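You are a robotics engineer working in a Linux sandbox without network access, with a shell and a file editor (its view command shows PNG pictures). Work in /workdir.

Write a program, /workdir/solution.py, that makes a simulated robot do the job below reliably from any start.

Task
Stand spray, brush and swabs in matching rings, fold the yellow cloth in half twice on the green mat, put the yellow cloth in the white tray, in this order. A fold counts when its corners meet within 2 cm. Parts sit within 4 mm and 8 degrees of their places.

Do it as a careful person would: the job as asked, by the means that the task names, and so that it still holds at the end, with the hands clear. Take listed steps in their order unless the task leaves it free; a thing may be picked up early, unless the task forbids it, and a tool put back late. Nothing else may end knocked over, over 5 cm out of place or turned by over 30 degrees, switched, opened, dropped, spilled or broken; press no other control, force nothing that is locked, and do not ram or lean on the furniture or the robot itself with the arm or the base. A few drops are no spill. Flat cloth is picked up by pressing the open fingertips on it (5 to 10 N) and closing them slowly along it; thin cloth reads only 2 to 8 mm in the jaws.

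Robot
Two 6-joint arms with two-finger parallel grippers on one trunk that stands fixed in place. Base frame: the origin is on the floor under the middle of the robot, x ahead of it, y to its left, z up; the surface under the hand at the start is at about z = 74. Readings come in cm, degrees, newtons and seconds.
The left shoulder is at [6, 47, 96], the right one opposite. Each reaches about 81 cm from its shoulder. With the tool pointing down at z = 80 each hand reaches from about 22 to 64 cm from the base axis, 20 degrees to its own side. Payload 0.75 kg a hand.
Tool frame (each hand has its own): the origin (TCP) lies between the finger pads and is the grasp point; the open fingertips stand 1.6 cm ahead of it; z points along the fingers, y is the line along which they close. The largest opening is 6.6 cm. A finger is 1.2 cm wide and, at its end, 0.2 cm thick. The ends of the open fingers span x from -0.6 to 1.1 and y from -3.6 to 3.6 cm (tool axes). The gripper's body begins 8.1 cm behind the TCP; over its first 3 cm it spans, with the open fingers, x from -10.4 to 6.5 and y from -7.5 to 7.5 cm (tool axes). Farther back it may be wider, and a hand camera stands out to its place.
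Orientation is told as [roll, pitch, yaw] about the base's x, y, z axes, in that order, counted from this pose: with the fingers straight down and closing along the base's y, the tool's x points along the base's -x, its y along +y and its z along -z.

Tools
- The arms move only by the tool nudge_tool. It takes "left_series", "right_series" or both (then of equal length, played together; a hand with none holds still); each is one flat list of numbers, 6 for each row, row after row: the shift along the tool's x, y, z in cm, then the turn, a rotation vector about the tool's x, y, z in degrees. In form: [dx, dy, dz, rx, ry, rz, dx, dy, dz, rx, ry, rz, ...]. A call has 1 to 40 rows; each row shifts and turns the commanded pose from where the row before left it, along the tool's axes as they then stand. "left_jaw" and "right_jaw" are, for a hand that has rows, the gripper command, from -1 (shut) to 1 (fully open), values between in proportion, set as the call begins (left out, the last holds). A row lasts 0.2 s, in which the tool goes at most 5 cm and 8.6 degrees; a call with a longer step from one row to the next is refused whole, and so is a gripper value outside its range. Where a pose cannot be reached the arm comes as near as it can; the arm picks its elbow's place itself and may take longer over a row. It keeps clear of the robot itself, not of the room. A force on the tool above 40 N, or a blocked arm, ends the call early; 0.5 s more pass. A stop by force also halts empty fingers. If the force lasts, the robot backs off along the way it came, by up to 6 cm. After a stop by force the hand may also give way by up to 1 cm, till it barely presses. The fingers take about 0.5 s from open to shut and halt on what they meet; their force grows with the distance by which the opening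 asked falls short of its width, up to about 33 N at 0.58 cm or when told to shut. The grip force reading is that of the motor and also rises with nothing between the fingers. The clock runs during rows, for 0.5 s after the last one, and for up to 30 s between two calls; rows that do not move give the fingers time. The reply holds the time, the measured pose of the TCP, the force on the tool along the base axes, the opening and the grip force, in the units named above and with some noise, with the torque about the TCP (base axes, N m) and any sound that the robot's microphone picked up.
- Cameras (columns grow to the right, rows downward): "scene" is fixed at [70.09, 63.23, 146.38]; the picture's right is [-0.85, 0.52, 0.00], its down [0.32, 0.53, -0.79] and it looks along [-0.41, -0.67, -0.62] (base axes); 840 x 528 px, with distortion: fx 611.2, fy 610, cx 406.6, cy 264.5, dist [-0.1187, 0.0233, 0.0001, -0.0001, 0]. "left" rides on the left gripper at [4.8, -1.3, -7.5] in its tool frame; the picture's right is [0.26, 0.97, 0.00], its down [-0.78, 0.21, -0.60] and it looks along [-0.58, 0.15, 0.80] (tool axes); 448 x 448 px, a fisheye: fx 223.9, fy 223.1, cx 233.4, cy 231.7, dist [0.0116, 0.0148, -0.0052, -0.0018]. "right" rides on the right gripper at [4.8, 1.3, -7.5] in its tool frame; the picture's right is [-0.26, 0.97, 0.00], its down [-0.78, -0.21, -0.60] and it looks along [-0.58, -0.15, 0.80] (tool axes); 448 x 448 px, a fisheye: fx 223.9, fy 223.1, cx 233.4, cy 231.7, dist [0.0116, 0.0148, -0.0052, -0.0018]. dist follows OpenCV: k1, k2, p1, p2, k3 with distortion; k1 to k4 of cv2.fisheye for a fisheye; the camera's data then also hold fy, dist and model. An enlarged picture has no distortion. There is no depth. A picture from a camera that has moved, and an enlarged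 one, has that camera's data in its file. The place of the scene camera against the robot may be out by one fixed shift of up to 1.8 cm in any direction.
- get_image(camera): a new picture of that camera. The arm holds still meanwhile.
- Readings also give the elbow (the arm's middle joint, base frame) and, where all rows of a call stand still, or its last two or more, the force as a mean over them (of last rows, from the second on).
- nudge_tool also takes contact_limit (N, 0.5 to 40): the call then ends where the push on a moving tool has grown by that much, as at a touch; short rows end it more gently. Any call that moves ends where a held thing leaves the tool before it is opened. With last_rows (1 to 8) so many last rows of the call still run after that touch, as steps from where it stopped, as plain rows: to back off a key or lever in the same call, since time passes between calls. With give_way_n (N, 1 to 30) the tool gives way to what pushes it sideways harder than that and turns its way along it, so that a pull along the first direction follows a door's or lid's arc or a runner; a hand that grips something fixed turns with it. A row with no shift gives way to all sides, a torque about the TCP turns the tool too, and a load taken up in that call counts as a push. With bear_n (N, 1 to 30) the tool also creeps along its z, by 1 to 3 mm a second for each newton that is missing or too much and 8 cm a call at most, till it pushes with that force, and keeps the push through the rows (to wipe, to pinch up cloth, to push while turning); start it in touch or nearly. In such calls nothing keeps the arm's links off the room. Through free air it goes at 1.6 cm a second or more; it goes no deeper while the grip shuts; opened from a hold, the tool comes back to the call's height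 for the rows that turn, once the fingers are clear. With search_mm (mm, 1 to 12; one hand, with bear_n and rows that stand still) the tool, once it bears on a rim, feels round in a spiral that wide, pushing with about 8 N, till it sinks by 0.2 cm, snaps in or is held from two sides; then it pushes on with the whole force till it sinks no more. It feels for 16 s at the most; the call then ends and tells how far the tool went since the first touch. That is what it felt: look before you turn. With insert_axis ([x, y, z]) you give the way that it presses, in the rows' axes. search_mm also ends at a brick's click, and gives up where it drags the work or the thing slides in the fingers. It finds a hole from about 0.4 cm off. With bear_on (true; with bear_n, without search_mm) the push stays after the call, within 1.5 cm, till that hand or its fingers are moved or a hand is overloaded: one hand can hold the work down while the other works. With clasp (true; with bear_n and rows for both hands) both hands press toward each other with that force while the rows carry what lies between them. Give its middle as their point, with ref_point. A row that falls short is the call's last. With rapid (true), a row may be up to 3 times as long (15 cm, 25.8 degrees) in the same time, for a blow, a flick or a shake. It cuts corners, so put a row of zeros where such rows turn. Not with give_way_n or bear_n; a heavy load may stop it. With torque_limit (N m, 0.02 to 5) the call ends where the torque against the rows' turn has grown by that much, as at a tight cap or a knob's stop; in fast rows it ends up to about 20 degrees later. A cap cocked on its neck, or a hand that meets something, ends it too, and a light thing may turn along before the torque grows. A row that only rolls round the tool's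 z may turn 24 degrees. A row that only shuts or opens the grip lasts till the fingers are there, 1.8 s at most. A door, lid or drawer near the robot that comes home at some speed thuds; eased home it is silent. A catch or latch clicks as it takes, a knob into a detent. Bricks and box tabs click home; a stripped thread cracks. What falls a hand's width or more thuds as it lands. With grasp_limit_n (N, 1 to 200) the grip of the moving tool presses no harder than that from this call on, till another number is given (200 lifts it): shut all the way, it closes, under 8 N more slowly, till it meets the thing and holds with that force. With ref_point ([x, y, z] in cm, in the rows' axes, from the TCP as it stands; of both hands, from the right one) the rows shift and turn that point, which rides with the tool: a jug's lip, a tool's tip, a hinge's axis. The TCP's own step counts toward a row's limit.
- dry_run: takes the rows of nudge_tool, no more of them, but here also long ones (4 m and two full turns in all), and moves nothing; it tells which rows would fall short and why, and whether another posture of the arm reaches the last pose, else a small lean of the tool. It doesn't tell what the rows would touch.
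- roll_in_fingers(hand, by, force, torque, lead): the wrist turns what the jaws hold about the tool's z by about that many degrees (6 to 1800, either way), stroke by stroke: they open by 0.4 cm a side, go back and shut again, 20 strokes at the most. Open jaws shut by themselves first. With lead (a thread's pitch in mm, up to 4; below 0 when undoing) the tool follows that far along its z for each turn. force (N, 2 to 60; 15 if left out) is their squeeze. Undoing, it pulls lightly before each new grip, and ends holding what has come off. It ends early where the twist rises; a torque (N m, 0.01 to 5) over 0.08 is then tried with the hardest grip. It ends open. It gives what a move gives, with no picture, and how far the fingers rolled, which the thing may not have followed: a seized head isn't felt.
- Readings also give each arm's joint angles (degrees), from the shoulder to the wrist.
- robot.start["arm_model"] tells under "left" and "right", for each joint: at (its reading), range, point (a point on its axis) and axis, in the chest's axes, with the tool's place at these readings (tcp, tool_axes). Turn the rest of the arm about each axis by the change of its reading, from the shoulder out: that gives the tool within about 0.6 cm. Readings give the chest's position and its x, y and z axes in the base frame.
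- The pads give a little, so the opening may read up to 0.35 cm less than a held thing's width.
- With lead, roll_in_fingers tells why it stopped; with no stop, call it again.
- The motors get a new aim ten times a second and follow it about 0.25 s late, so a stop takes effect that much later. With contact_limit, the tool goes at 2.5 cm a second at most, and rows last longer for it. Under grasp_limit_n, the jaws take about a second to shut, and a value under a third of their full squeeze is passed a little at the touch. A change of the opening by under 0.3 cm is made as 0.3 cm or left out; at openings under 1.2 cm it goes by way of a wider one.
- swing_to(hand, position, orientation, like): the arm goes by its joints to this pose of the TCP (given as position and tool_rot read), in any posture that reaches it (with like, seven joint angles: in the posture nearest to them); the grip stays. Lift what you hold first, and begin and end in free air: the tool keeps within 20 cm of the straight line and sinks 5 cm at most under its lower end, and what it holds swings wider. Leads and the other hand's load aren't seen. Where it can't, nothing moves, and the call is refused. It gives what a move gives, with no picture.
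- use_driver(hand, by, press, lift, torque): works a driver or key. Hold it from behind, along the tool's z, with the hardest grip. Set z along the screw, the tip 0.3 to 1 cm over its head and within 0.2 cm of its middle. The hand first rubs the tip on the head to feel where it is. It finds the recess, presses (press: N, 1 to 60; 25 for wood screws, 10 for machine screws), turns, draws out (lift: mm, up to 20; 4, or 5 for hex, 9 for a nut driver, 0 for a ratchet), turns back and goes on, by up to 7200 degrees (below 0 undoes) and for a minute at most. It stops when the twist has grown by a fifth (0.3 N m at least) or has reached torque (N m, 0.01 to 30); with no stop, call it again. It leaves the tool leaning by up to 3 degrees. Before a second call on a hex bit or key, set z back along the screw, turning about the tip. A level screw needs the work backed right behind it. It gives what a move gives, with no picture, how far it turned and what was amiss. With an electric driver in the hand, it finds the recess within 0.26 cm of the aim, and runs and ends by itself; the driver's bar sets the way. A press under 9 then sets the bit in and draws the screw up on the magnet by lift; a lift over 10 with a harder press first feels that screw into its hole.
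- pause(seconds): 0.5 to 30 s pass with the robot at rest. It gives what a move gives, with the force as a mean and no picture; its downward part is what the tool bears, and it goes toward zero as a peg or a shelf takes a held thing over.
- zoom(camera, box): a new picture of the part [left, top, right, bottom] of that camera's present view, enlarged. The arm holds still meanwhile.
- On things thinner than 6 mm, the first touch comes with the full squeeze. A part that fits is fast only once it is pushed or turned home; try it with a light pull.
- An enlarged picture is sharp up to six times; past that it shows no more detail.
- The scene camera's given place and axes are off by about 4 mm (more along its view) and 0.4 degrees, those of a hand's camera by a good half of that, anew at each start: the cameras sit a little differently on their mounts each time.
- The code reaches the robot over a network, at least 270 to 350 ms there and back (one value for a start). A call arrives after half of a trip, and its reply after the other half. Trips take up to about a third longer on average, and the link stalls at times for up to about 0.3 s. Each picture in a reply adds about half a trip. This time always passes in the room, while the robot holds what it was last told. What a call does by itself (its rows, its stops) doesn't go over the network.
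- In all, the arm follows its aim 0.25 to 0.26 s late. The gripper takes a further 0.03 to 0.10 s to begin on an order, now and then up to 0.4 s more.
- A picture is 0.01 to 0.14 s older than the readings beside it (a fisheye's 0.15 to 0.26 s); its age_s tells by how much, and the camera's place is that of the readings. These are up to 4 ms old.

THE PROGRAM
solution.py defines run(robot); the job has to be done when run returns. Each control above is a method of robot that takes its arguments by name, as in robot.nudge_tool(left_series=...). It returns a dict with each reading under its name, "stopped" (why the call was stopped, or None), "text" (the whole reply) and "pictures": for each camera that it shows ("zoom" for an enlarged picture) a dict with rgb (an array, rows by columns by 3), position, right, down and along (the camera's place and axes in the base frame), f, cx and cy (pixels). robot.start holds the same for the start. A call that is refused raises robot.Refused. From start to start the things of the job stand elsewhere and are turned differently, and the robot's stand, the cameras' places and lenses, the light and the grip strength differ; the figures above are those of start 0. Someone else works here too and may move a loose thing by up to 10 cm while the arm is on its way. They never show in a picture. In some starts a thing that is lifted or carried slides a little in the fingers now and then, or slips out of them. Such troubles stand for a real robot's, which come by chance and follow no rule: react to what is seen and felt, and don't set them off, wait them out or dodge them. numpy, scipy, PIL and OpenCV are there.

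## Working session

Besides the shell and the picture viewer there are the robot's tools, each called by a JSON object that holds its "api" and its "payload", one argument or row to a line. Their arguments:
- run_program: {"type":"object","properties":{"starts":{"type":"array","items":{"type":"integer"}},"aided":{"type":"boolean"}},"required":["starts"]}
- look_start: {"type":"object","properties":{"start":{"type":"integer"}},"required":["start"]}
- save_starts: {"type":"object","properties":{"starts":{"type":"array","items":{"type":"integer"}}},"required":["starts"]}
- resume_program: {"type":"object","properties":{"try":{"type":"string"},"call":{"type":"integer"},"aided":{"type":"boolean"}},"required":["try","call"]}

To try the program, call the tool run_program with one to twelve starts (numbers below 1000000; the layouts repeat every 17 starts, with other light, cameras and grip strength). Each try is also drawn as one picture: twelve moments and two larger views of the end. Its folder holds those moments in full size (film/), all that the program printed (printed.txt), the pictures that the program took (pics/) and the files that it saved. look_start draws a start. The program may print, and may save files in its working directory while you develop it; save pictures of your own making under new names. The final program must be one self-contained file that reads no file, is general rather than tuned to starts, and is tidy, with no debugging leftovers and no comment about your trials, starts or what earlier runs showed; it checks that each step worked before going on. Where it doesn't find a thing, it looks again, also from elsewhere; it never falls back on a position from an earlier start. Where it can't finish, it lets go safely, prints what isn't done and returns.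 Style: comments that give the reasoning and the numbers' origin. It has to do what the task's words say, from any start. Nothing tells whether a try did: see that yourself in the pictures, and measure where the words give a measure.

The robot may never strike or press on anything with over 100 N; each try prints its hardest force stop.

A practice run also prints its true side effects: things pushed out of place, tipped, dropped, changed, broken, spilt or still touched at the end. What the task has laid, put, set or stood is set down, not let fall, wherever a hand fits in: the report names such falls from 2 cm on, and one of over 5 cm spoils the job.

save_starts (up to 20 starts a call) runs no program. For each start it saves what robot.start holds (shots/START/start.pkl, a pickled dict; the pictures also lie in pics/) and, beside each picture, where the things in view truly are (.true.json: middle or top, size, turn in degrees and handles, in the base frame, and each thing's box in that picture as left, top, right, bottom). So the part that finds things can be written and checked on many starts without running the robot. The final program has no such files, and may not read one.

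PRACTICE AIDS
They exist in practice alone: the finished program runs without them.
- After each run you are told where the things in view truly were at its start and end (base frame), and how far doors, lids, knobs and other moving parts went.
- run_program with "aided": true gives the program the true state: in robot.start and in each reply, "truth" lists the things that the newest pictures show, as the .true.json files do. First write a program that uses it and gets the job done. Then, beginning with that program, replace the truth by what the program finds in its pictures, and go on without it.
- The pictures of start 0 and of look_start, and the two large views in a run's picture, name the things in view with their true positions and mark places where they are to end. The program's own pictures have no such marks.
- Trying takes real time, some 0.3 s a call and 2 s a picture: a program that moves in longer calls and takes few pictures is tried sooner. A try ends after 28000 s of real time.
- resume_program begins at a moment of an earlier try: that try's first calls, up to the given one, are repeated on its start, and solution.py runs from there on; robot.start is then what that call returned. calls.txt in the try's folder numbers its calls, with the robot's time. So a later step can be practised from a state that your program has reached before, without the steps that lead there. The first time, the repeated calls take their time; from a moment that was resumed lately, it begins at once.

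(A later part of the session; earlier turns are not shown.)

```bash
cd /workdir; cat src/c_mat.py src/d_solids.py
```

```text
# ---------------------------------------------------------------- the mat as a landmark

def border(view, matches, weights):
    """The border of one colour's area to a fraction of a pixel: pixels, outward normals, colours within and beyond.

    The weights on red, green and blue make a measure that is high on that colour and low on its neighbours.
    """
    area = matches(cv2.GaussianBlur(view.rgb, (0, 0), 1.0)).astype(np.uint8)
    area = cv2.morphologyEx(area, cv2.MORPH_OPEN, np.ones((3, 3), np.uint8))
    contours = [c[:, 0] for c in cv2.findContours(area, cv2.RETR_LIST, cv2.CHAIN_APPROX_NONE)[0] if len(c) > 30]
    pixels = np.concatenate(contours + [np.zeros((1, 2))])[::2]
    soft = cv2.GaussianBlur(area.astype(np.float32), (0, 0), 2)
    normals = -unit(view.sample(np.dstack([cv2.Sobel(soft, -1, 1, 0), cv2.Sobel(soft, -1, 0, 1)]), pixels))
    steps = np.linspace(-2.5, 3.5, 13)
    profile = view.sample(view.smooth, pixels[:, None] + steps[:, None] * normals[:, None])
    # The edge lies where the measure has fallen half way: the area under its normalised profile.
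    chroma = profile @ weights
    high, low = chroma[:, :2].mean(1), chroma[:, -2:].mean(1)
    share = np.clip((chroma - low[:, None]) / np.maximum(high - low, 1)[:, None], 0, 1)
    offset = steps[0] + (share[:, 1:] + share[:, :-1]).sum(1) * (steps[1] - steps[0]) / 2
    keep = (high - low > 0.55 * high) & ((pixels > 5) & (pixels < view.size - 6)).all(1)
    return ((pixels + offset[:, None] * normals)[keep], normals[keep],
            profile[keep, :2].mean(1), profile[keep, -2:].mean(1))


def mat_border(view):
    """Where the green meets the grey table. A darker neighbour is a finger or an arm in front of the mat."""
    pixels, normals, within, beyond = border(view, is_green, np.array([-1.0, 1.0, 0.0]))
    keep = (beyond.max(1) > 0.7 * within.max(1)) & (hsv(beyond)[1] < 0.25)
    return pixels[keep], normals[keep]


def on_level(view, pixels, normals, z):
    """Border pixels and their normals, laid on a level."""
    points = view.on_level(pixels, z)
    return points, unit(np.cross(UP, view.on_level(pixels + normals[:, ::-1] * [-1, 1], z) - points))


class Mat:
    def __init__(self, middle, yaw):
        self.middle, self.yaw = at_height(middle, MAT_TOP), yaw

    def outline(self):
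        steps = np.arange(-MAT_SIZE / 2, MAT_SIZE / 2, 0.1)[:, None]
        normals = [heading(self.yaw + 90 * k) for k in range(4)]
        points = [self.middle + n * MAT_SIZE / 2 + steps * np.cross(UP, n) for n in normals]
        return np.concatenate(points), np.repeat(normals, len(steps), 0)

    def holds(self, points, margin=0.0):
        local = (points - self.middle) @ turn(UP * self.yaw)
        return np.abs(local[..., :2]).max(-1) < MAT_SIZE / 2 + margin


def find_mat(view):
    """The square of the mat's size on which most of the green border lies, or None."""
    points, normals = on_level(view, *mat_border(view), MAT_TOP)
    near = length(points[:, :2]) < 110   # no farther than the arms could work
    points, normals = points[near], normals[near]
    best, most = None, 60
    for yaw in np.arange(-45, 45, 0.5):
        middle, support = np.zeros(3), []
        for axis in (heading(yaw), heading(yaw + 90)):
            facing = normals @ axis
            votes = (points @ axis - np.sign(facing) * MAT_SIZE / 2)[np.abs(facing) > 0.95]
            if len(votes) < 15:
                break
            # Opposite edges may disagree by 1 cm, as the camera's given height is off by up to 2 cm.
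            apart = np.abs(votes[:, None] - votes)
            agree = votes[apart[np.argmax((apart < 1.5).sum(1))] < 1.5]
            middle += axis * agree.mean()
            support.append(np.exp(-(apart / 0.3) ** 2).sum() ** 0.5)
        if len(support) == 2 and sum(support) > most:
            best, most = Mat(middle, yaw), sum(support)
    return best


def register(view, mat, about, spread):
    """The shift and turn (about a point) that lay the mat's border in a view on its known outline.

    spread: how far the camera may be off, in cm and degrees. Also returns the number of points that fit.
    """
    pixels, normals = mat_border(view)
    rays, outward = view.rays(pixels), view.rays(pixels + normals)
    rays, outward = rays[rays[:, 2] < -0.15], outward[rays[:, 2] < -0.15]
    if len(rays) < 30:
        return np.zeros(3), np.eye(3), 0
    points, lines = mat.outline()
    tree, prior, error = cKDTree(points), np.diag(np.repeat(spread, 3) ** -2.0), np.zeros(6)
    # Each round trusts only points within so many pixels of their line: wide first, then narrow.
    for scale in (25, 15, 10, 6, 4, 2.5, 1.5, 1, 1, 1):
        rotation = turn(error[3:])
        arm = rotation @ (view.eye - about)
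        eye, ray, beside = about + arm + error[:3], rays @ rotation.T, outward @ rotation.T
        slant = np.maximum(-ray[:, 2], 0.03)
        apart, nearest = tree.query(eye + ray * ((eye[2] - MAT_TOP) / slant)[:, None])
        sight, normal = points[nearest] - eye, lines[nearest]
        # The miss is the ray's angle to the plane through the eye and the outline's tangent.
        plane = unit(np.cross(np.cross(UP, normal), sight))
        plane *= np.sign((plane * normal).sum(1))[:, None]
        distance = length(sight)[:, None]
        miss = (plane * ray).sum(1) * view.f[0]
        slopes = view.f[0] * np.c_[plane / distance, np.radians(np.cross(ray, plane) + np.cross(arm, plane) / distance)]
        same_side = (unit(beside - ray) * plane).sum(1) > 0.7
        close = apart < 3 * scale * distance[:, 0] / view.f[0] / slant + 0.1
        weights = same_side * close / (1 + (miss / scale) ** 2) ** 2
        weighted = slopes.T * weights / (2 * scale) ** 2
        error -= np.linalg.solve(weighted @ slopes + prior, weighted @ miss + prior @ error)
    return error[:3], turn(error[3:]), int((weights > 0.25).sum())


# ---------------------------------------------------------------- round things and their rings

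class Item:
    """A round thing that goes into the ring of its colour. All sizes are measured on the things."""

    def __init__(self, name, colour, radius, body, crown, height, grip, slot, telltale):
        self.name, self.colour = name, colour
        self.radius, self.body = radius, body       # the coloured cylinder
        self.crown, self.height = crown, height     # radius and top of the cap, bristles or swab heads
        self.grip = grip                            # where the fingers take it, from its foot
        self.slot = slot                            # its ring's place, left of the middle ring
        self.telltale = telltale                    # colour and height of a part that shows well over the ring
        self.bore, self.rim = radius + 0.075, radius + 0.405

    def outline(self, foot, axis, eye):
        """The edges of the coloured cylinder: (colour, points, outward normals)."""
        edge = limb(foot, axis, self.radius, eye)
        bevel = 0.15
        foot_seen = (eye - foot) @ axis < 0
        span = (edge, 360 - edge) if foot_seen else (-edge, edge)
        points, normals = arc(foot + axis * bevel, axis, self.radius - bevel, eye, *span, 18)
        return [(self.colour, *flanks(foot, axis, self.radius, 0.3, self.body - 0.3, eye, 16)),
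                (self.colour, points + bevel * normals, normals)]

    def outline_over_ring(self, foot, eye):
        return [(self.colour, *flanks(foot, UP, self.radius, RING_HEIGHT + 0.6, self.body - 0.2, eye, 12))]

    def ring_outline(self, foot, eye, filled=False):
        """The ring against the tray, and its lit top face against its shaded walls."""
        edge, top = limb(foot, UP, self.rim, eye), foot + UP * RING_HEIGHT
        near = [(self.colour, *flanks(foot, UP, self.rim, 0.3, RING_HEIGHT - 0.3, eye, 7)),
                (self.colour, *arc(foot, UP, self.rim, eye, -edge, edge, 16)),
                ("white", *arc(top, UP, self.rim, eye, -edge, edge, 16))]
        if filled:
            return near + self.outline_over_ring(foot, eye)
        bore, outward = arc(top, UP, self.bore, eye, 0, 350, 36)
        return near + [(self.colour, *arc(top, UP, self.rim, eye, edge, 360 - edge, 16)), ("white", bore, -outward)]

    def surface(self, foot, axis):
        return np.r_[tube(foot, axis, self.radius, 0, self.body), tube(foot, axis, self.crown, self.body, self.height)]


# The grip leaves the fingertips over the ring when the thing is home, and lies over its centre of mass.
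ITEMS = (Item("spray", "blue", 1.6, 7.8, 1.0, 11.2, 6.0, 6.6, ("blue", 8.0)),
         Item("brush", "red", 1.1, 5.3, 0.95, 8.5, 4.9, 0.0, ("black", 7.7)),
         Item("swabs", "black", 1.4, 6.7, 1.25, 8.0, 5.2, -6.2, ("black", 5.8)))
RING_HEIGHT = 3.0
TRAY_FLOOR, TRAY_RIM = TABLE + 0.4, TABLE + 2.4
TRAY_SIZE, WALL, WELL_SIZE = np.array([25.9, 20.6]), 0.33, 19.9
# From the tray's middle, along it and to its left: the middle ring, and the middle of the well for the cloth.
RING_FROM_MIDDLE, WELL_FROM_MIDDLE = np.array([10.1, -0.2, 0]), np.array([-2.7, 0, 0])


def limb(foot, axis, radius, eye):
    """The angle, from the side that faces the eye, at which a cylinder turns out of sight."""
    return np.degrees(np.arccos(min(radius / length(np.cross(eye - foot, axis)), 0.99)))


def spokes(axis, first, angles):
    angles = np.radians(angles)[:, None]
    return np.cos(angles) * first + np.sin(angles) * np.cross(axis, first)


def arc(middle, axis, radius, eye, start, end, count):
    """Points of a circle, with the outward normals of the planes in which the eye sees it there."""
    radial = spokes(axis, across(axis, eye - middle), np.linspace(start, end, count))
    points = middle + radius * radial
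    normals = unit(np.cross(np.cross(axis, radial), points - eye))
    return points, normals * np.sign((normals * radial).sum(1))[:, None]


def flanks(foot, axis, radius, low, high, eye, count):
    edge = limb(foot, axis, radius, eye)
    normals = np.repeat(spokes(axis, across(axis, eye - foot), [-edge, edge]), count, 0)
    return foot + radius * normals + np.tile(np.linspace(low, high, count), 2)[:, None] * axis, normals


def tube(foot, axis, radius, low, high):
    radial = spokes(axis, across(axis, np.array([0.48, 0.6, 0.64])), np.arange(0, 360, 30))
    levels = np.linspace(low, high, int((high - low) / 0.7) + 2)
    return (foot + radius * radial + levels[:, None, None] * axis).reshape(-1, 3)


# Weights on red, green and blue that make the step from a grey ground to each colour about 1, once it is
# divided by the brightness. "white" is for a lit face beside a shaded one.
TINTS = {"blue": np.array([-3.0, 0, 3.0]), "red": np.array([2.2, -2.2, 0]), "black": -np.ones(3), "white": np.ones(3)}


def brightness(colours):
    return colours.sum(-1) + 40   # the 40 keeps the grain of dark pixels down


def tint(colours, colour):
    return -np.log(brightness(colours)) if colour == "black" else colours @ TINTS[colour] / brightness(colours)


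def contrast(views, outline):
    """How well an outline that may be 3 mm off parts its colour from the ground: 0 to about 1."""
    total, count = 0.0, 10.0   # an outline that is hardly seen gets no high mark
    for view in views:
        for colour, points, normals in outline(view.eye):
            if colour != "white":
                inside, outside = view.colours(points - 0.35 * normals), view.colours(points + 0.35 * normals)
                step = tint(inside, colour) - tint(outside, colour)
                seen = view.shows(points + 0.35 * normals)
                total += np.clip(step / 0.5, -0.5, 1)[seen].sum()
                count += seen.sum()
    return total / count


def coloured(views, colour, points):
    """Which points show a colour in some view."""
    found = np.zeros(points.shape[:-1], bool)
    for view in views:
        colours = view.colours(points)
        if colour == "black":   # no hue to go by: it is what is much darker than most of the picture
            match = brightness(colours) < 0.58 * np.median(brightness(view.smooth[view.blocked == 0]))
        else:
            match = tint(colours, colour) > 0.5
        found |= match & view.shows(points)
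    return found


def table_grid(middle, half, step):
    steps = np.arange(-half, half + 1e-6, step)
    return at_height(middle, TABLE) + np.stack(np.meshgrid(steps, steps, [0.0]), -1).reshape(-1, 3)


def nearest_edges(view, colour, points, normals, reach):
    """How far along its normal each point's edge lies, whether there is one, and the picture's grain in cm."""
    pixel = length(points - view.eye).mean() / view.f[0]
    half, span = max(1.2 * pixel, reach / 8), max(reach, 2.5 * pixel)
    offsets = np.linspace(-span, span, 25)
    inside, outside = (view.colours(points[:, None] + (offsets + side * half)[:, None] * normals[:, None])
                       for side in (-1, 1))
    # From afar only a step toward the right colour counts. Close by, any sharp step does: gloss washes
    # the colour out at a cylinder's sides, and a thing in its ring has the same colour on both.
    steps = (inside - outside) @ TINTS[colour] if reach > 0.2 else 2.5 * length(inside - outside)
    steps /= brightness(inside.mean(1))[:, None]
    peak = np.argmax(steps * (1 - 0.35 * (offsets / span) ** 2), 1)
    height = steps[np.arange(len(points)), peak]
    mass = np.clip(steps - 0.6 * height[:, None], 0, None) + 1e-9
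    mass *= np.abs(offsets - offsets[peak][:, None]) < 1.5 * half
    return mass @ offsets / mass.sum(1), (height > 0.1) & (peak > 0) & (peak < 24), pixel


def fit_edges(views, outline, spread, reach=1.0):
    """Least squares fit of outline(x, view) to the edges in some views, from x = 0 give or take `spread`.

    Returns x and the share of the visible outline that then lies on an edge.
    """
    x, prior = np.zeros(len(spread)), np.diag(np.array(spread, float) ** -2)
    for limit in np.r_[np.geomspace(reach, 0.15, 5), 0.1, 0.1]:
        slopes, misses, weights, fits = [], [], [], []
        for view in views:
            varied = [outline(x + 1e-3 * step, view) for step in np.eye(len(x))]
            for part, (colour, points, normals) in enumerate(outline(x, view)):
                miss, found, pixel = nearest_edges(view, colour, points, normals, limit)
                seen = view.shows(points)
                noise = np.hypot(0.8 * pixel, 0.015)
                scale = max(limit / 4, noise)
                slopes.append(np.stack([((other[part][1] - points) * normals).sum(1) / 1e-3 for other in varied], 1))
                misses.append(miss)
                weights.append((found & seen) / (1 + (miss / scale) ** 2) ** 2 / noise ** 2)
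                fits.append((found & (np.abs(miss) < 1.5 * scale))[seen])
                LOG.edges(view, points, seen, found & (np.abs(miss) < 1.5 * scale), limit == reach and part == 0 and view is views[0])  # dbg
        slopes, misses, weights, fits = map(np.concatenate, (slopes, misses, weights, fits))
        x = x + np.linalg.solve(slopes.T * weights @ slopes + prior, slopes.T @ (weights * misses) - prior @ x)
    LOG.draw(slopes.T * weights @ slopes + prior)  # dbg
    return x, fits.sum() / max(len(fits), 20)


def fit_item(views, item, foot, axis, spread, lean, reach=1.0):
    """An item's foot and axis near a guess, and how well they fit. It leans about the place of the grip."""
    first = across(axis, np.array([0.48, 0.6, 0.64]))
    sideways = np.array([first, np.cross(axis, first)])

    def place(x):
        leant = unit(axis + np.radians(x[3:]) @ sideways)
        return foot + x[:3] + item.grip * (axis - leant), leant

    x, fit = fit_edges(views, lambda x, view: item.outline(*place(x), view.eye), [*spread, lean, lean], reach)
    return *place(x), fit


class Tray:
    """The tray, placed by the foot of its middle ring and the bearing from its well to its rings."""

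    def __init__(self, foot, yaw, filled):
        self.foot, self.yaw, self.filled = foot, yaw, filled   # filled: the items that stand in it
        self.middle = foot - turn(UP * yaw) @ RING_FROM_MIDDLE
        self.well = self.middle + turn(UP * yaw) @ WELL_FROM_MIDDLE

    def ring(self, item):
        return self.foot + heading(self.yaw + 90) * item.slot

    def holds(self, points, margin=0.0):
        local = (points - self.middle) @ turn(UP * self.yaw)
        return (np.abs(local[..., :2]) < TRAY_SIZE / 2 + margin).all(-1)

    def solids(self):
        return ([tube(self.ring(item), UP, item.rim, 2, RING_HEIGHT) for item in ITEMS]
                + [item.surface(self.ring(item), UP) for item in self.filled])

    def walls(self):
        """Both edges of the walls' tops, which are lit even where the rings stand in deep shade."""
        (long, wide), points, normals = (TRAY_SIZE - WALL) / 2, [], []
        divider = WELL_FROM_MIDDLE[0] + (WELL_SIZE + WALL) / 2
        for angle, distance, half in ((0, long, wide), (0, divider, wide), (180, long, wide),
                                      (90, wide, long), (270, wide, long)):
            normal = heading(self.yaw + angle)
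            line = np.outer(np.linspace(1 - half, half - 1, 14), np.cross(UP, normal))
            for side in (1, -1):
                points.append(at_height(self.middle, TRAY_RIM) + normal * (distance + side * WALL / 2) + line)
                normals.append(np.tile(normal * side, (14, 1)))
        return "white", np.concatenate(points), np.concatenate(normals)

    def outline(self, eye):
        return [part for item in ITEMS for part in item.ring_outline(self.ring(item), eye, item in self.filled)]

    def fitted(self, view, about, tilt):
        """The tray as a hand's camera shows it near this guess, and how well it fits.

        It lies flat on the table, so what it seems to float or slant is the hand's own error: the shift and
        turn about a point that take this error out are returned too. `tilt` is the first guess of that turn.
        """
        def varied(x):
            tray = Tray(self.foot + [x[0], x[1], 0], self.yaw + x[2], self.filled)
            return tray, UP * x[3], turn([*(tilt + x[4:]), 0])

        def outline(x, view):
            tray, shift, rotation = varied(x)
            return [(colour, about + (points - about - shift) @ rotation, normals)
                    for colour, points, normals in tray.outline(view.eye) + [tray.walls()]]

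        x, fit = fit_edges([view], outline, [1.0, 1.0, 4.0, 0.4, 1.5, 1.5], 1.0)
        return *varied(x), fit


def find_tray(views, grid, filled):
    """The tray from its blue and its red ring, which nothing else matches as a pair; or None."""
    def best_rings(item):
        feet = grid + UP * (TRAY_FLOOR - TABLE)
        wall = tube(np.zeros(3), UP, (item.bore + item.rim) / 2, RING_HEIGHT, RING_HEIGHT)[:12]
        feet = feet[coloured(views, item.colour, feet + UP * 2.2)]
        feet = feet[coloured(views, item.colour, feet[:, None] + wall).mean(1) > 0.4]
        marks = [contrast(views, lambda eye: item.ring_outline(foot, eye, item in filled)) for foot in feet]
        return feet[np.argsort(marks)[::-1][:25]]

    blue, red = ITEMS[:2]
    reds, blues = best_rings(red), best_rings(blue)
    trays = [Tray(r, bearing(b - r) - 90, filled) for r in reds for b in blues
             if abs(length(b - r) - blue.slot) < 0.4]
    marks = [contrast(views, tray.outline) for tray in trays]
    P('tray marks', len(reds), len(blues), len(trays), np.max(marks, initial=0))  # dbg
    return trays[np.argmax(marks)] if trays and max(marks) > 0.3 else None


def find_standing(views, item, grid):
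    """The best place on the grid for an upright item; None if nothing there looks like it."""
    feet = grid[coloured(views, item.colour, grid + UP * 1.5)]
    feet = feet[coloured(views, item.colour, feet[:, None] + np.outer([0.3, 3.0, item.body - 0.6], UP)).sum(1) >= 2]
    marks = [contrast(views, lambda eye: item.outline(foot, UP, eye)) for foot in feet]
    return feet[np.argmax(marks)] if marks and max(marks) > 0.3 else None


def find_fallen(view, item, grid):
    """Guesses (mark, foot, axis) of a fallen item, one for each way that it may lie; the best first."""
    # The spray's label covers the middle of its body, so the colour is looked for near the ends.
    along, guesses = np.array([-0.45, -0.35, -0.25, -0.15, 0.38, 0.45]) * item.body, []
    beyond = np.array([-item.body / 2 - 1.0, item.height - item.body / 2 - 0.5])
    for rise, pitch in ((0.1, 0), (1.1, 17), (1.1, -17), (3.3, 0)):   # flat, propped on the tray, across the rings
        middles = grid + UP * (item.radius + rise)
        around = np.array([heading(angle) for angle in range(0, 360, 30)]) * 0.35 * item.body
        middles, best = middles[coloured([view], item.colour, middles[:, None] + around).any(1)], (0.55,)
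        for yaw in range(0, 360, 10) if len(middles) else ():
            axis = turn(heading(yaw - 90) * pitch) @ heading(yaw)
            aside = unit(np.cross(axis, middles - view.eye))[:, None]

            def share(lengths, width):
                lines = middles[:, None] + np.outer(lengths, axis)
                return coloured([view], item.colour, np.hstack([lines + aside * width, lines - aside * width])).mean(1)

            inner, outer = 0.7 * item.radius, item.radius + 0.4
            marks = share(along, inner) - share(along, outer) - 0.3 * share(beyond, inner)
            if marks.max() > best[0]:
                middle = middles[marks == marks.max()]
                best = marks.max(), middle[len(middle) // 2] - axis * item.body / 2, axis
        P('  fallen', rise, np.round(best[0], 2), *best[1:])  # dbg
        guesses += [best] if best[1:] else []
    return sorted(guesses, key=lambda guess: -guess[0])


def crown_shows(view, item, foot, axis):
    """How much the place of an item's cap, bristles or heads differs from the ground beside it."""
    line = foot + np.outer(np.linspace(item.body + 0.3, item.height - 0.2, 8), axis)
    aside = unit(np.cross(axis, foot - view.eye))
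    steps = [view.colours(line + aside * side * 0.4 * item.crown) - view.colours(line + aside * side * (item.radius + 0.4))
             for side in (1, -1)]
    return np.minimum(*length(np.array(steps))).mean()


def fit_fallen(view, item, middle):
    """A fallen item near a place in a close view: its foot and axis, and how well they fit."""
    fits = []
    for _, foot, axis in find_fallen(view, item, table_grid(middle, 6, 0.3)):
        foot, axis = max((foot, axis), (foot + axis * item.body, -axis), key=lambda end: crown_shows(view, item, *end))
        fits.append(fit_item([view], item, foot, axis, (0.7, 0.7, 0.7), 8, 0.8))
    return max(fits, key=lambda fitted: fitted[-1], default=(None, None, 0))


# ---------------------------------------------------------------- room for the gripper

# Lower and upper corners in the tool frame: the fingers' rail, the wrist, and the housing and the
# camera that stand out on either side (the camera is taken on both sides of the middle).
GRIPPER_BOXES = np.array([[[-3.2, -7.7, -12.0], [3.2, 7.7, -8.1]], [[-4.0, -4.0, -24.0], [4.0, 4.0, -12.0]],
                          [[-10.8, -2.6, -14.0], [-3.0, 2.6, -8.1]], [[3.0, -2.8, -10.0], [6.5, 2.8, -6.5]]])


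def clearance(pose, opening, points):
    """The least distance from the gripper to some points, and from its body to the table."""
    local = (points - pose[0]) @ pose[1]
    x, y, z = np.abs(local[:, 0]), np.abs(local[:, 1]) - opening / 2, local[:, 2]
    # The wedge of finger_corners, and the bulge on its back near the root.
    half_width, thickness = np.interp(z, [-3.5, TIP], [2.7, 0.6]), np.interp(z, [-5, -3.5, TIP], [4.0, 2.7, 0.3])
    beyond = np.c_[x - half_width, np.maximum(-y, y - thickness), np.maximum(z - TIP, -8.1 - z)]
    boxes = np.maximum(GRIPPER_BOXES[:, :1] - local, local - GRIPPER_BOXES[:, 1:])
    outside = np.concatenate([beyond[None], boxes])
    lowest = pose[0][2] + (GRIPPER_BOXES * pose[1][2]).min(1).sum(1).min()
    return min((length(np.maximum(outside, 0)) + np.minimum(outside.max(-1), 0)).min(), lowest - TABLE)


def backed(pose, distance):
    return pose[0] - distance * pose[1][:, 2], pose[1]


def raised(pose, height):
    return pose[0] + UP * height, pose[1]
```

```bash
cd /workdir; cat src/e_bench.py src/z_main.py src/dbg.py src/x_drop.py
```

```text
# ---------------------------------------------------------------- what is known of the bench

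TRAVEL = TABLE + 16.5   # at this height of the TCP the whole hand clears the standing spray
GOOD_FIT = 0.55         # a right fit has 0.7 and more of its outline on edges, a wrong one under 0.5
# From one posture to the next a hand's error changes by up to 5 degrees, and a fit finds its way over 2.
TILTS = sorted((np.array([x, y]) for x in (0, 3, -3) for y in (0, 2.5, -2.5, 5, -5)), key=length)


class Bench:
    """Where the mat, the tray and the loose items were last seen, and the ways to look for them."""

    def __init__(self, robot):
        self.rig = Rig(robot)
        self.left, self.right = self.rig.hands
        self.mat = self.tray = None
        self.places = {}     # (foot, axis) of each item that isn't in its ring
        self.filled = []     # the items that are

    def locate(self, hand):
        """Correct a hand's pose by what its camera sees of the mat; returns the corrected view."""
        view, about = self.rig.look(hand), hand.pose[0]
        near, far = (register(view, self.mat, about, spread) for spread in ((0.4, 1.5), (1.0, 4.0)))
        # A large correction needs much of the border to bear it out; 100 points take two sides or more.
        shift, rotation, count = far if far[2] > max(1.15 * near[2], 100) else near
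        P('locate', hand.name, shift, turn_vector(rotation), 'FAR' * (count != near[2]), count)  # dbg
        if count < 60:
            return view
        hand.correct(shift, rotation, learn=count > 100)
        return view.moved(shift, rotation, about)

    def survey(self):
        """Find the mat, and calibrate all three cameras on it."""
        scene = self.rig.look()
        self.mat = find_mat(scene)
        if self.mat is None:
            # The arms may hide it: with the hands apart, any of the cameras will do.
            self.rig.move({hand: [(np.array([32, 22 * hand.side, TABLE + 30]), tool_axes(0))] for hand in self.rig.hands})
            scene = self.rig.look()
            self.mat = find_mat(scene) or find_mat(self.rig.look(self.left)) or find_mat(self.rig.look(self.right))
        if self.mat is None:
            raise Trouble("the green mat was not found")
        self.rig.move({hand: [(self.mat.middle + [-10, 13 * hand.side, 18], tool_axes(0))] for hand in self.rig.hands},
                      step=4.5, hold=1)
        errors = [register(self.rig.look(hand), self.mat, hand.pose[0], (2.0, 5.0)) for hand in self.rig.hands]
        if min(count for _, _, count in errors) < 60:
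            raise Trouble("the hands' cameras don't show the green mat")
        # The arms know the base frame better than the scene camera does, so the mat is placed by them.
        common = at_height((errors[0][0] + errors[1][0]) / 2, 0)
        self.mat = Mat(self.mat.middle - common, self.mat.yaw)
        for hand, (shift, rotation, _) in zip(self.rig.hands, errors):
            hand.correct(shift - common, rotation, learn=True)
        P('survey', [e[2] for e in errors], self.left.offsets, self.right.offsets)  # dbg
        self.rig.scene_error = register(scene, self.mat, scene.eye, (2.0, 0.5))[:2]
        P('mat', self.mat.middle, self.mat.yaw, self.left.shift, self.right.shift)  # dbg

    def parked(self, hand):
        """A pose beside the mat's near corner, out of the other hand's way."""
        return self.mat.middle + [-15, 28 * hand.side, 22], tool_axes(0)

    def park(self, *hands):
        """Take some hands, or both, out of the way."""
        if self.mat:
            self.travel({hand: self.parked(hand) for hand in hands or self.rig.hands}, step=4.0)

    def travel(self, poses, **options):
        """Take hands to poses by way of the travelling height."""
        def path(hand, goal):
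            start, end = (hand.within_reach((at_height(pose[0], max(pose[0][2], TRAVEL)), pose[1]))
                          for pose in (hand.pose, goal))
            point, axes = blend(start, end, 0.5)
            # The shorter way round may lead through the end of the last joint; then take the other.
            twists = [wrap(bearing(pose[1][:, 1]) - 90 - bearing(pose[0] - hand.shoulder))
                      for pose in (start, (point, axes), end)]
            if abs(twists[1] - (twists[0] + twists[2]) / 2) > 90:
                axes = axes @ turn(UP * 180)
            return [start, (point, axes), end, goal]

        stopped = self.rig.move({hand: path(hand, goal) for hand, goal in poses.items()}, hold=1, **options)
        stuck = [hand for hand, goal in poses.items() if length(hand.pose[0] - goal[0]) > 5]
        if stuck and not stopped:
            P('STUCK', [h.name for h in stuck])  # dbg
            for hand in stuck:
                self.rig.unwind(hand, self.parked(hand))
            self.rig.move({hand: path(hand, goal) for hand, goal in poses.items()}, hold=1, **options)

    def overview(self, spot):
        """Views of a spot from the right hand, above and in front of it, and from the scene camera."""
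        hand = self.right
        yaw = bearing(spot - hand.shoulder)
        self.travel({hand: (at_height(spot, TABLE + 19) - heading(yaw) * 9, tool_axes(yaw, 25))},
                    jaws={hand: FULL_OPENING}, step=4.0)
        return [self.locate(hand), self.rig.look()]

    def overviews(self):
        """One overview after another: beyond the tray, from aside (one item may hide another), of the well, all round."""
        spot = self.beyond_tray()
        for offset in ((0, 0), (4, 13), (-16, 0), (4, -13), (-14, 14), (-14, -14), (0, 0)):
            yield self.overview(spot + np.r_[offset, 0])

    def work_area(self, reach=80):
        """The table, from the mat's near edge on, as far as the right hand reaches."""
        grid = table_grid(self.right.shoulder, reach, 0.4)
        grid = grid[length(grid - at_height(self.right.shoulder, TABLE)) < reach]
        return grid[grid[:, 0] > self.mat.middle[0] - MAT_SIZE / 2]

    def find_tray(self):
        if not any(self.see_tray(views) for views in self.overviews()):
            raise Trouble("the white tray was not found")

    def see_tray(self, views):
        """Follow the tray in the first view, the right hand's, or else look for it anew in all.

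        Tells whether it was seen. If so, the hand's pose and that view are corrected by it.
        """
        def guesses():
            yield self.tray
            yield find_tray(views, self.work_area(), self.filled)

        about, fits = self.right.pose[0], []
        for guess, tilt in ((guess, tilt) for guess in guesses() if guess for tilt in TILTS):
            fits.append(guess.fitted(views[0], about, tilt))
            if fits[-1][-1] > 0.72:
                break
        tray, shift, rotation, fit = max(fits, key=lambda fitted: fitted[-1], default=(None, None, None, 0))
        if tray: P('tray', len(fits), tray.foot[:2], round(tray.yaw, 1), round(fit, 2), 'hand', shift[2].round(2), turn_vector(rotation)[:2].round(1), TRUE('white tray'))  # dbg
        if fit > GOOD_FIT:
            self.tray, views[0] = tray, views[0].moved(shift, rotation, about)
            self.right.correct(shift, rotation)
        return fit > GOOD_FIT

    def beyond_tray(self):
        """The spot from which the rings and the things behind them show in one picture."""
        self.tray = self.tray or find_tray([self.rig.look()], self.work_area(), self.filled)
        if self.tray is None:
            return self.mat.middle + [8, -MAT_SIZE * 0.8, 0]   # the right arm's own part of the table
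        return self.tray.foot + heading(self.tray.yaw) * 8

    def see_items(self, views):
        """Note where the loose items stand, on the table or in the tray's well; those not seen are forgotten."""
        grid = self.work_area()
        grid = grid[length(grid - self.tray.foot) < 40]
        grid = np.r_[grid[~self.tray.holds(grid, 0.5)], table_grid(self.tray.well, 7, 0.4) + UP * (TRAY_FLOOR - TABLE)]
        self.places = {}
        # Both views together leave the least doubt, but the two cameras may disagree by more than a thing's radius.
        for some in (views, views[:1]):
            for item in ITEMS:
                foot = None if item in self.filled or item in self.places else find_standing(some, item, grid)
                if foot is not None:
                    foot, _, fit = fit_item(views[:1], item, foot, UP, (1, 1, 0.3), 0.1, 0.8)
                    P('found', item.name, foot, len(some), round(fit, 2), TRUE(NAMES[item.name]))  # dbg
                    if fit > GOOD_FIT:
                        self.places[item] = foot, UP

    def see_fallen(self, view, item):
        """Note where an item lies if it has fallen over: it is sought in a view, and measured from right above."""
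        hand, grid = self.right, self.work_area(73)   # farther out, the hand can't get above it
        for solid in self.tray.solids():   # the rings have the items' colours
            view.block(solid)
        guesses = find_fallen(view, item, grid[length(grid - self.tray.foot) < 40])
        LOG.keep('far', view, item=item.name, thing=LOG.truth.get(NAMES[item.name]))  # dbg
        if guesses:
            middle = guesses[0][1] + guesses[0][2] * item.height / 2
            yaw = bearing(middle - hand.shoulder)
            self.travel({hand: hand.within_reach((at_height(middle, TRAVEL) + heading(yaw) * 3, tool_axes(yaw)))})
            views = [self.locate(hand)]
            self.see_tray(views)
            close = self.rig.enlarge(hand, views[0], [middle], 9)
            foot, axis, fit = fit_fallen(close, item, middle)
            LOG.keep('fallen', close, views[0], item=item.name, middle=middle, thing=LOG.truth.get(NAMES[item.name])); P('FALLEN', item.name, round(fit, 2), foot is not None and (foot + axis * item.height / 2, axis), TRUE(NAMES[item.name]))  # dbg
            if fit > 0.78:   # a ring or a standing item reaches 0.72
                self.places[item] = self.grounded(close, item, foot, axis)

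    def grounded(self, view, item, foot, axis):
        """A view tells a fallen item's height only to 1 cm: one that seems to lie about flat is laid flat."""
        ends = foot + np.outer([0, item.body], axis)
        flat = item.radius + (TRAY_FLOOR if self.tray.holds(ends[0]) else MAT_TOP if self.mat.holds(ends[0]) else TABLE)
        if ends[:, 2].max() > flat + 1.2:
            return foot, axis
        foot, top = view.on_level(view.project(ends), flat)
        return (foot + top - unit(top - foot) * item.body) / 2, unit(top - foot)

    def solids(self, but=None):
        """Points on the rings and on the items, a list for each."""
        return self.tray.solids() + [item.surface(*place) for item, place in self.places.items() if item is not but]

    def obstacles(self, but=None):
        return np.concatenate(self.solids(but))


V = dict(bias=np.zeros(2))  # dbg
# ---------------------------------------------------------------- the job

def run(robot):
    robot = LOG.wrap(robot)  # dbg
    bench = Bench(robot)
    standers, folder = [Stander(bench, item) for item in ITEMS], Folder(bench)
    steps = [(f"stand the {stander.item.name} in the {stander.item.colour} ring", stander.run) for stander in standers]
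    steps += [("fold the cloth in half", folder.first_fold), ("fold it in half again", folder.second_fold),
              ("put it in the tray", folder.put_in_tray)]
    try:
        bench.survey()
        bench.park(bench.left)
        while steps:
            steps[0][1]()
            steps.pop(0)
        # The work on the cloth passes close to the rings.
        knocked = [stander.item.name for stander in standers if not stander.is_home()]
        print(f"Not done: no longer in its ring: {', '.join(knocked)}." if knocked else "The job is done.")
    except (Trouble, robot.Refused) as trouble:
        print(f"Stopped: {trouble}. Not done: {'; '.join(name for name, _ in steps)}.")
        P('Trouble', trouble)  # dbg
    except Exception:  # dbg
        import traceback; P('Error', traceback.format_exc()[-900:].replace('\n', ' '))  # dbg
    # Whatever is still in the fingers is set down, and the hands are taken clear.
    for clear_up in [stander.put_back for stander in standers] + [folder.put_down, bench.park]:
        try:
            clear_up()
        except (Trouble, robot.Refused) as trouble:
            print(f"While clearing up: {trouble}.")
    LOG.save()  # dbg
import os as _os, re as _re, pickle as _pickle
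from PIL import Image as _Image
np.set_printoptions(precision=2, suppress=True, linewidth=200)
_m = _re.findall(r'start(\d+)', _os.getcwd())
START = int(_m[0]) if _m else -1
VAR = START // 17
class _Log:
    def __init__(s): s.f = open('out.txt', 'w') if _m else None; s.calls = []; s.n = 0; s.pics = []; s.truth = {}; s.clock = 0; s.ims = []
    def wrap(s, robot):
        log = s
        class W:
            def __getattr__(w, k):
                a = getattr(robot, k)
                if k in ('start', 'Refused'): return a
                def f(**kw):
                    r = a(**kw); log.n += 1; log.clock = r.get('clock', log.clock); log.see(r); return r
                return f
        s.see(robot.start); return W()
    def see(s, r):
        for t in r.get('truth') or []: s.truth[t['name'] + ('_top' if 'top' in t else '')] = t
    def call(s, rig, aims, reply, options):
        s.calls.append(dict(n=s.n, opt=dict(options), stopped=reply['stopped'], clock=reply['clock'], **{h.name: dict(aim=h.aim, read=h.read, joints=reply[h.name + '_joint angles'], slack=h.slack, moved=h in aims, gap=h.opening, F=reply[h.name + '_wrist_force']) for h in rig.hands}))
        extra = [l for l in reply['text'].split('\n') if l and not _re.match('(clock|left_|right_|chest|left joints|right joints|truth)', l)]
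        extra = [l for l in extra if "stops so far" not in l]
        if extra or reply["stopped"]: P('   text:', reply['stopped'], extra)
    def picture(s, rig, hand, view):
        s.pics.append(dict(n=s.n, cam=hand.name if hand else 'scene', off=(hand.shift, hand.rotation, hand.read[0]) if hand else rig.scene_error, pose=hand.pose if hand else None, gap=hand.opening if hand else None))
    drawing = False
    def edges(s, view, points, seen, good, first):
        if first: s.e = []
        s.e.append((view, points, seen, good))
    def draw(s, H):
        s.cov = np.linalg.inv(H)
        if not s.drawing: return
        last = s.e[-len(s.e) // 7:]
        for view in {id(e[0]): e[0] for e in last}.values():
            U = np.concatenate([view.project(e[1]) for e in last if e[0] is view]); S = np.concatenate([e[2] for e in last if e[0] is view]); G = np.concatenate([e[3] for e in last if e[0] is view])
            if not S.any(): continue
            a = np.maximum(U[S].min(0) - 15, 0).astype(int); b = np.minimum(U[S].max(0) + 15, view.size).astype(int); z = 300 / max(b - a)
            m = cv2.resize(view.rgb[a[1]:b[1], a[0]:b[0]], None, fx=z, fy=z, interpolation=cv2.INTER_CUBIC)
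            for u, sn, g in zip(U, S, G): cv2.circle(m, tuple(((u - a + .5) * z).astype(int).tolist()), 1, (0, 255, 0) if g else (255, 0, 255) if sn else (255, 255, 0), -1)
            s.k = getattr(s, 'k', 0) + 1; cv2.putText(m, str(s.n), (2, 12), 0, .45, (255, 255, 0)); s.image(m, '%03d' % s.k)
    def keep(s, tag, *views, **extra):
        if _m: _pickle.dump(dict(views=[{k: v for k, v in w.__dict__.items() if k != 'smooth'} for w in views], truth=s.truth.get('yellow cloth'), **extra), open(f'keep_{s.n:03d}_{tag}.pkl', 'wb'))
    def save(s):
        _pickle.dump(dict(calls=s.calls, pics=s.pics), open('log.pkl', 'wb'))
    def image(s, m, tag=''):
        if _m: _Image.fromarray(m).save(f'dbg_{s.n:03d}_{tag}.png')
        else: s.ims.append(m)
LOG = _Log()
def P(*a): print(f'#{LOG.n} t={LOG.clock:.0f}', *a, file=LOG.f, flush=True)
def SHOW(tag, *hands):
    for h in hands:
        p, R = h.pose; P(tag, h.name[0], p, Rotation.from_matrix(R @ FINGERS_DOWN).as_euler('xyz', degrees=True).round(1), 'gap', h.opening, 'lag', h.aim[0] - h.read[0], 'F', LOG.calls[-1][h.name]['F'])
def TRUE(name):
    t = LOG.truth.get(name); return None if t is None else (t.get('own_corners') or (t.get('centre'), t.get('tilt')))

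def SHOWMISS(poses):
    P('  miss', *[x for h, p in poses.items() for x in (h.name[0], p[0] - h.pose[0], turn_vector(p[1] @ h.pose[1].T).round(1))])
NAMES = dict(spray='screen spray', brush='dust brush', swabs='swab tube')

V = dict(bias=np.zeros(2))
def run(robot):
    robot = LOG.wrap(robot)
    bench = Bench(robot); rig = bench.rig; rng = np.random.default_rng(START)
    try:
        bench.survey(); bench.park(bench.left)
        for k, item in enumerate(ITEMS):
            s = Stander(bench, item); hand = s.hand
            if k != (START + 1) % 3 and s.find() and s.pick(False):
                ring = bench.tray.ring(item); share = rng.uniform(0, 1.0)
                place = s.origin + share * (ring - s.origin); s.yaw = s.plan_release(place)
                rig.move({hand: [raised(hand.pose, 9.5), s.upright_pose(at_height(place, TABLE + 9.5), s.yaw)]}, step=1.8)
                tilt = turn(hand.pose[1][:, 1] * rng.choice([-1, 1]) * rng.uniform(6, 14))
                rig.move({hand: [(hand.pose[0] + (ring - s.origin) * 0.15, tilt @ hand.pose[1])]}, step=1.2, jaws={hand: 2 * item.radius + 0.3}, hold=4)
                s.held = None
                rig.move({hand: [raised(hand.pose, 5)]}, hold=3); P('DROPPED', item.name)
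            s.run(); P('DONE', item.name, TRUE(NAMES[item.name]))
    except Trouble as trouble:
        P('Trouble', trouble)
    except Exception:
        import traceback; P('Error', traceback.format_exc()[-900:].replace('\n', ' '))
    LOG.save()
```

```bash
cd /workdir; grep -E " (found|gripped|held|RAISED|SLID|ENTER|HOME|RESULT|PUT|FALLEN|SET UP|SLIPPED|DROPPED|DONE|Trouble)" runs/088_start100153/out.txt | cut -c1-200 | tail -40
```

```text
#42 t=80 found spray [ 38.77 -25.41  74.4 ] 2 0.0 ([38.9, -25.2, 80.0], 0)
#42 t=80 found brush [ 63.06 -29.4   73.73] 2 1.0 ([62.6, -29.8, 78.2], 0)
#42 t=80 found swabs [ 71.43 -24.59  73.73] 2 1.0 ([70.8, -25.1, 78.0], 0)
#45 t=85 found spray [ 38.7  -25.51  74.4 ] 2 0.0 ([38.9, -25.2, 80.0], 0)
#45 t=85 found brush [ 62.9  -29.47  73.7 ] 2 1.0 ([62.6, -29.8, 78.2], 0)
#45 t=85 found swabs [ 71.21 -24.65  73.64] 2 1.0 ([70.8, -25.1, 78.0], 0)
#47 t=91 RESULT spray 0.0 ([38.9, -25.2, 80.0], 0) ([41.8, -25.0, 75.7], 0)
#49 t=98 RESULT spray 0.0 ([38.9, -25.2, 80.0], 0) ([41.8, -25.0, 75.7], 0)
#52 t=104 found spray [ 39.38 -24.82  74.27] 2 0.68 ([38.9, -25.2, 80.0], 0)
#52 t=104 found brush [ 63.69 -29.27  74.15] 2 0.81 ([62.6, -29.8, 78.2], 0)
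#52 t=104 found swabs [ 72.59 -24.29  74.13] 2 1.0 ([70.8, -25.1, 78.0], 0)
#55 t=113 FALLEN spray 0 False ([38.9, -25.2, 80.0], 0)
#62 t=124 gripped r [ 39.27 -24.97  80.67] [  0.2 -24.9   5.7] gap 3.08 lag [-0.05  0.04 -0.36] F [-1.5, -1.3, 1.2]
#65 t=129 held spray 0.8 change [ 0.11  0.14 -0.33] [-0.05  1.94  0.06] ([51.1, -18.6, 89.7], 2)
#71 t=138 ENTER spray [0. 0.] [0.23 0.21 2.84] [1.5, -2.4, 7.6]
#74 t=140 held spray 0.89 change [ 0.03  0.01 -0.09] [-0.06  0.26  0.04] ([51.8, -18.4, 85.1], 1)
#80 t=149 ENTER spray [0. 0.] [0.03 0.08 2.4 ] [1.1, 0.8, 0.4]
#82 t=152 HOME [0.12 0.07 0.05] [-0.1, -2.2, 6.6]
#87 t=160 RESULT spray 0.92 ([51.9, -18.5, 80.0], 0) ([41.8, -25.0, 75.7], 0)
#89 t=167 RESULT spray 0.94 ([51.9, -18.5, 80.0], 0) ([41.8, -25.0, 75.7], 0)
#89 t=167 DONE spray ([51.9, -18.5, 80.0], 0)
#92 t=174 found brush [ 62.47 -29.23  73.67] 2 1.0 ([62.6, -29.8, 78.2], 0)
#92 t=174 found swabs [ 70.75 -24.46  73.63] 2 1.0 ([70.8, -25.1, 78.0], 0)
#99 t=187 gripped r [ 63.06 -29.24  79.12] [  0.3 -25.2  17.5] gap 2.03 lag [ 0.26 -0.14  0.21] F [-3.6, -1.0, 2.3]
#102 t=194 DROPPED brush
#105 t=196 found swabs [ 70.65 -24.41  73.63] 2 1.0 ([70.8, -25.1, 78.0], 0)
#108 t=201 FALLEN brush 0.28 (array([ 51.61, -24.35,  78.83]), array([0.36, 0.93, 0.02])) ([53.1, -25.6, 81.6], 0)
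#111 t=204 found swabs [ 70.31 -24.48  73.48] 2 1.0 ([70.8, -25.1, 78.0], 0)
#114 t=209 FALLEN brush 0 False ([53.1, -25.6, 81.6], 0)
#116 t=213 RESULT brush 0.85 ([53.1, -25.6, 81.6], 0) ([41.8, -25.0, 75.7], 0)
#118 t=220 RESULT brush 0.94 ([53.1, -25.6, 81.6], 0) ([41.8, -25.0, 75.7], 0)
#118 t=220 DONE brush ([53.1, -25.6, 81.6], 0)
#121 t=224 found swabs [ 71.02 -24.54  73.63] 2 1.0 ([70.8, -25.1, 78.0], 0)
#128 t=237 gripped r [ 71.6  -24.94  79.75] [ -0.1 -27.9  19.3] gap 2.65 lag [ 0.09 -0.    0.65] F [4.8, 1.0, 4.5]
#131 t=241 held swabs 0.97 change [ 0.01  0.32 -0.33] [-0.02 -0.24  0.01] ([51.3, -31.4, 85.9], 1)
#137 t=249 ENTER swabs [0. 0.] [ 0.02 -0.05  2.4 ] [1.6, -0.1, 2.3]
#139 t=253 HOME [ 0.04 -0.02  0.01] [2.3, -0.8, 2.5]
#144 t=261 RESULT swabs 1.0 ([51.9, -31.4, 78.4], 0) ([41.8, -25.0, 75.7], 0)
#146 t=266 RESULT swabs 1.0 ([51.9, -31.4, 78.4], 0) ([41.8, -25.0, 75.7], 0)
#146 t=266 DONE swabs ([51.9, -31.4, 78.4], 0)
```

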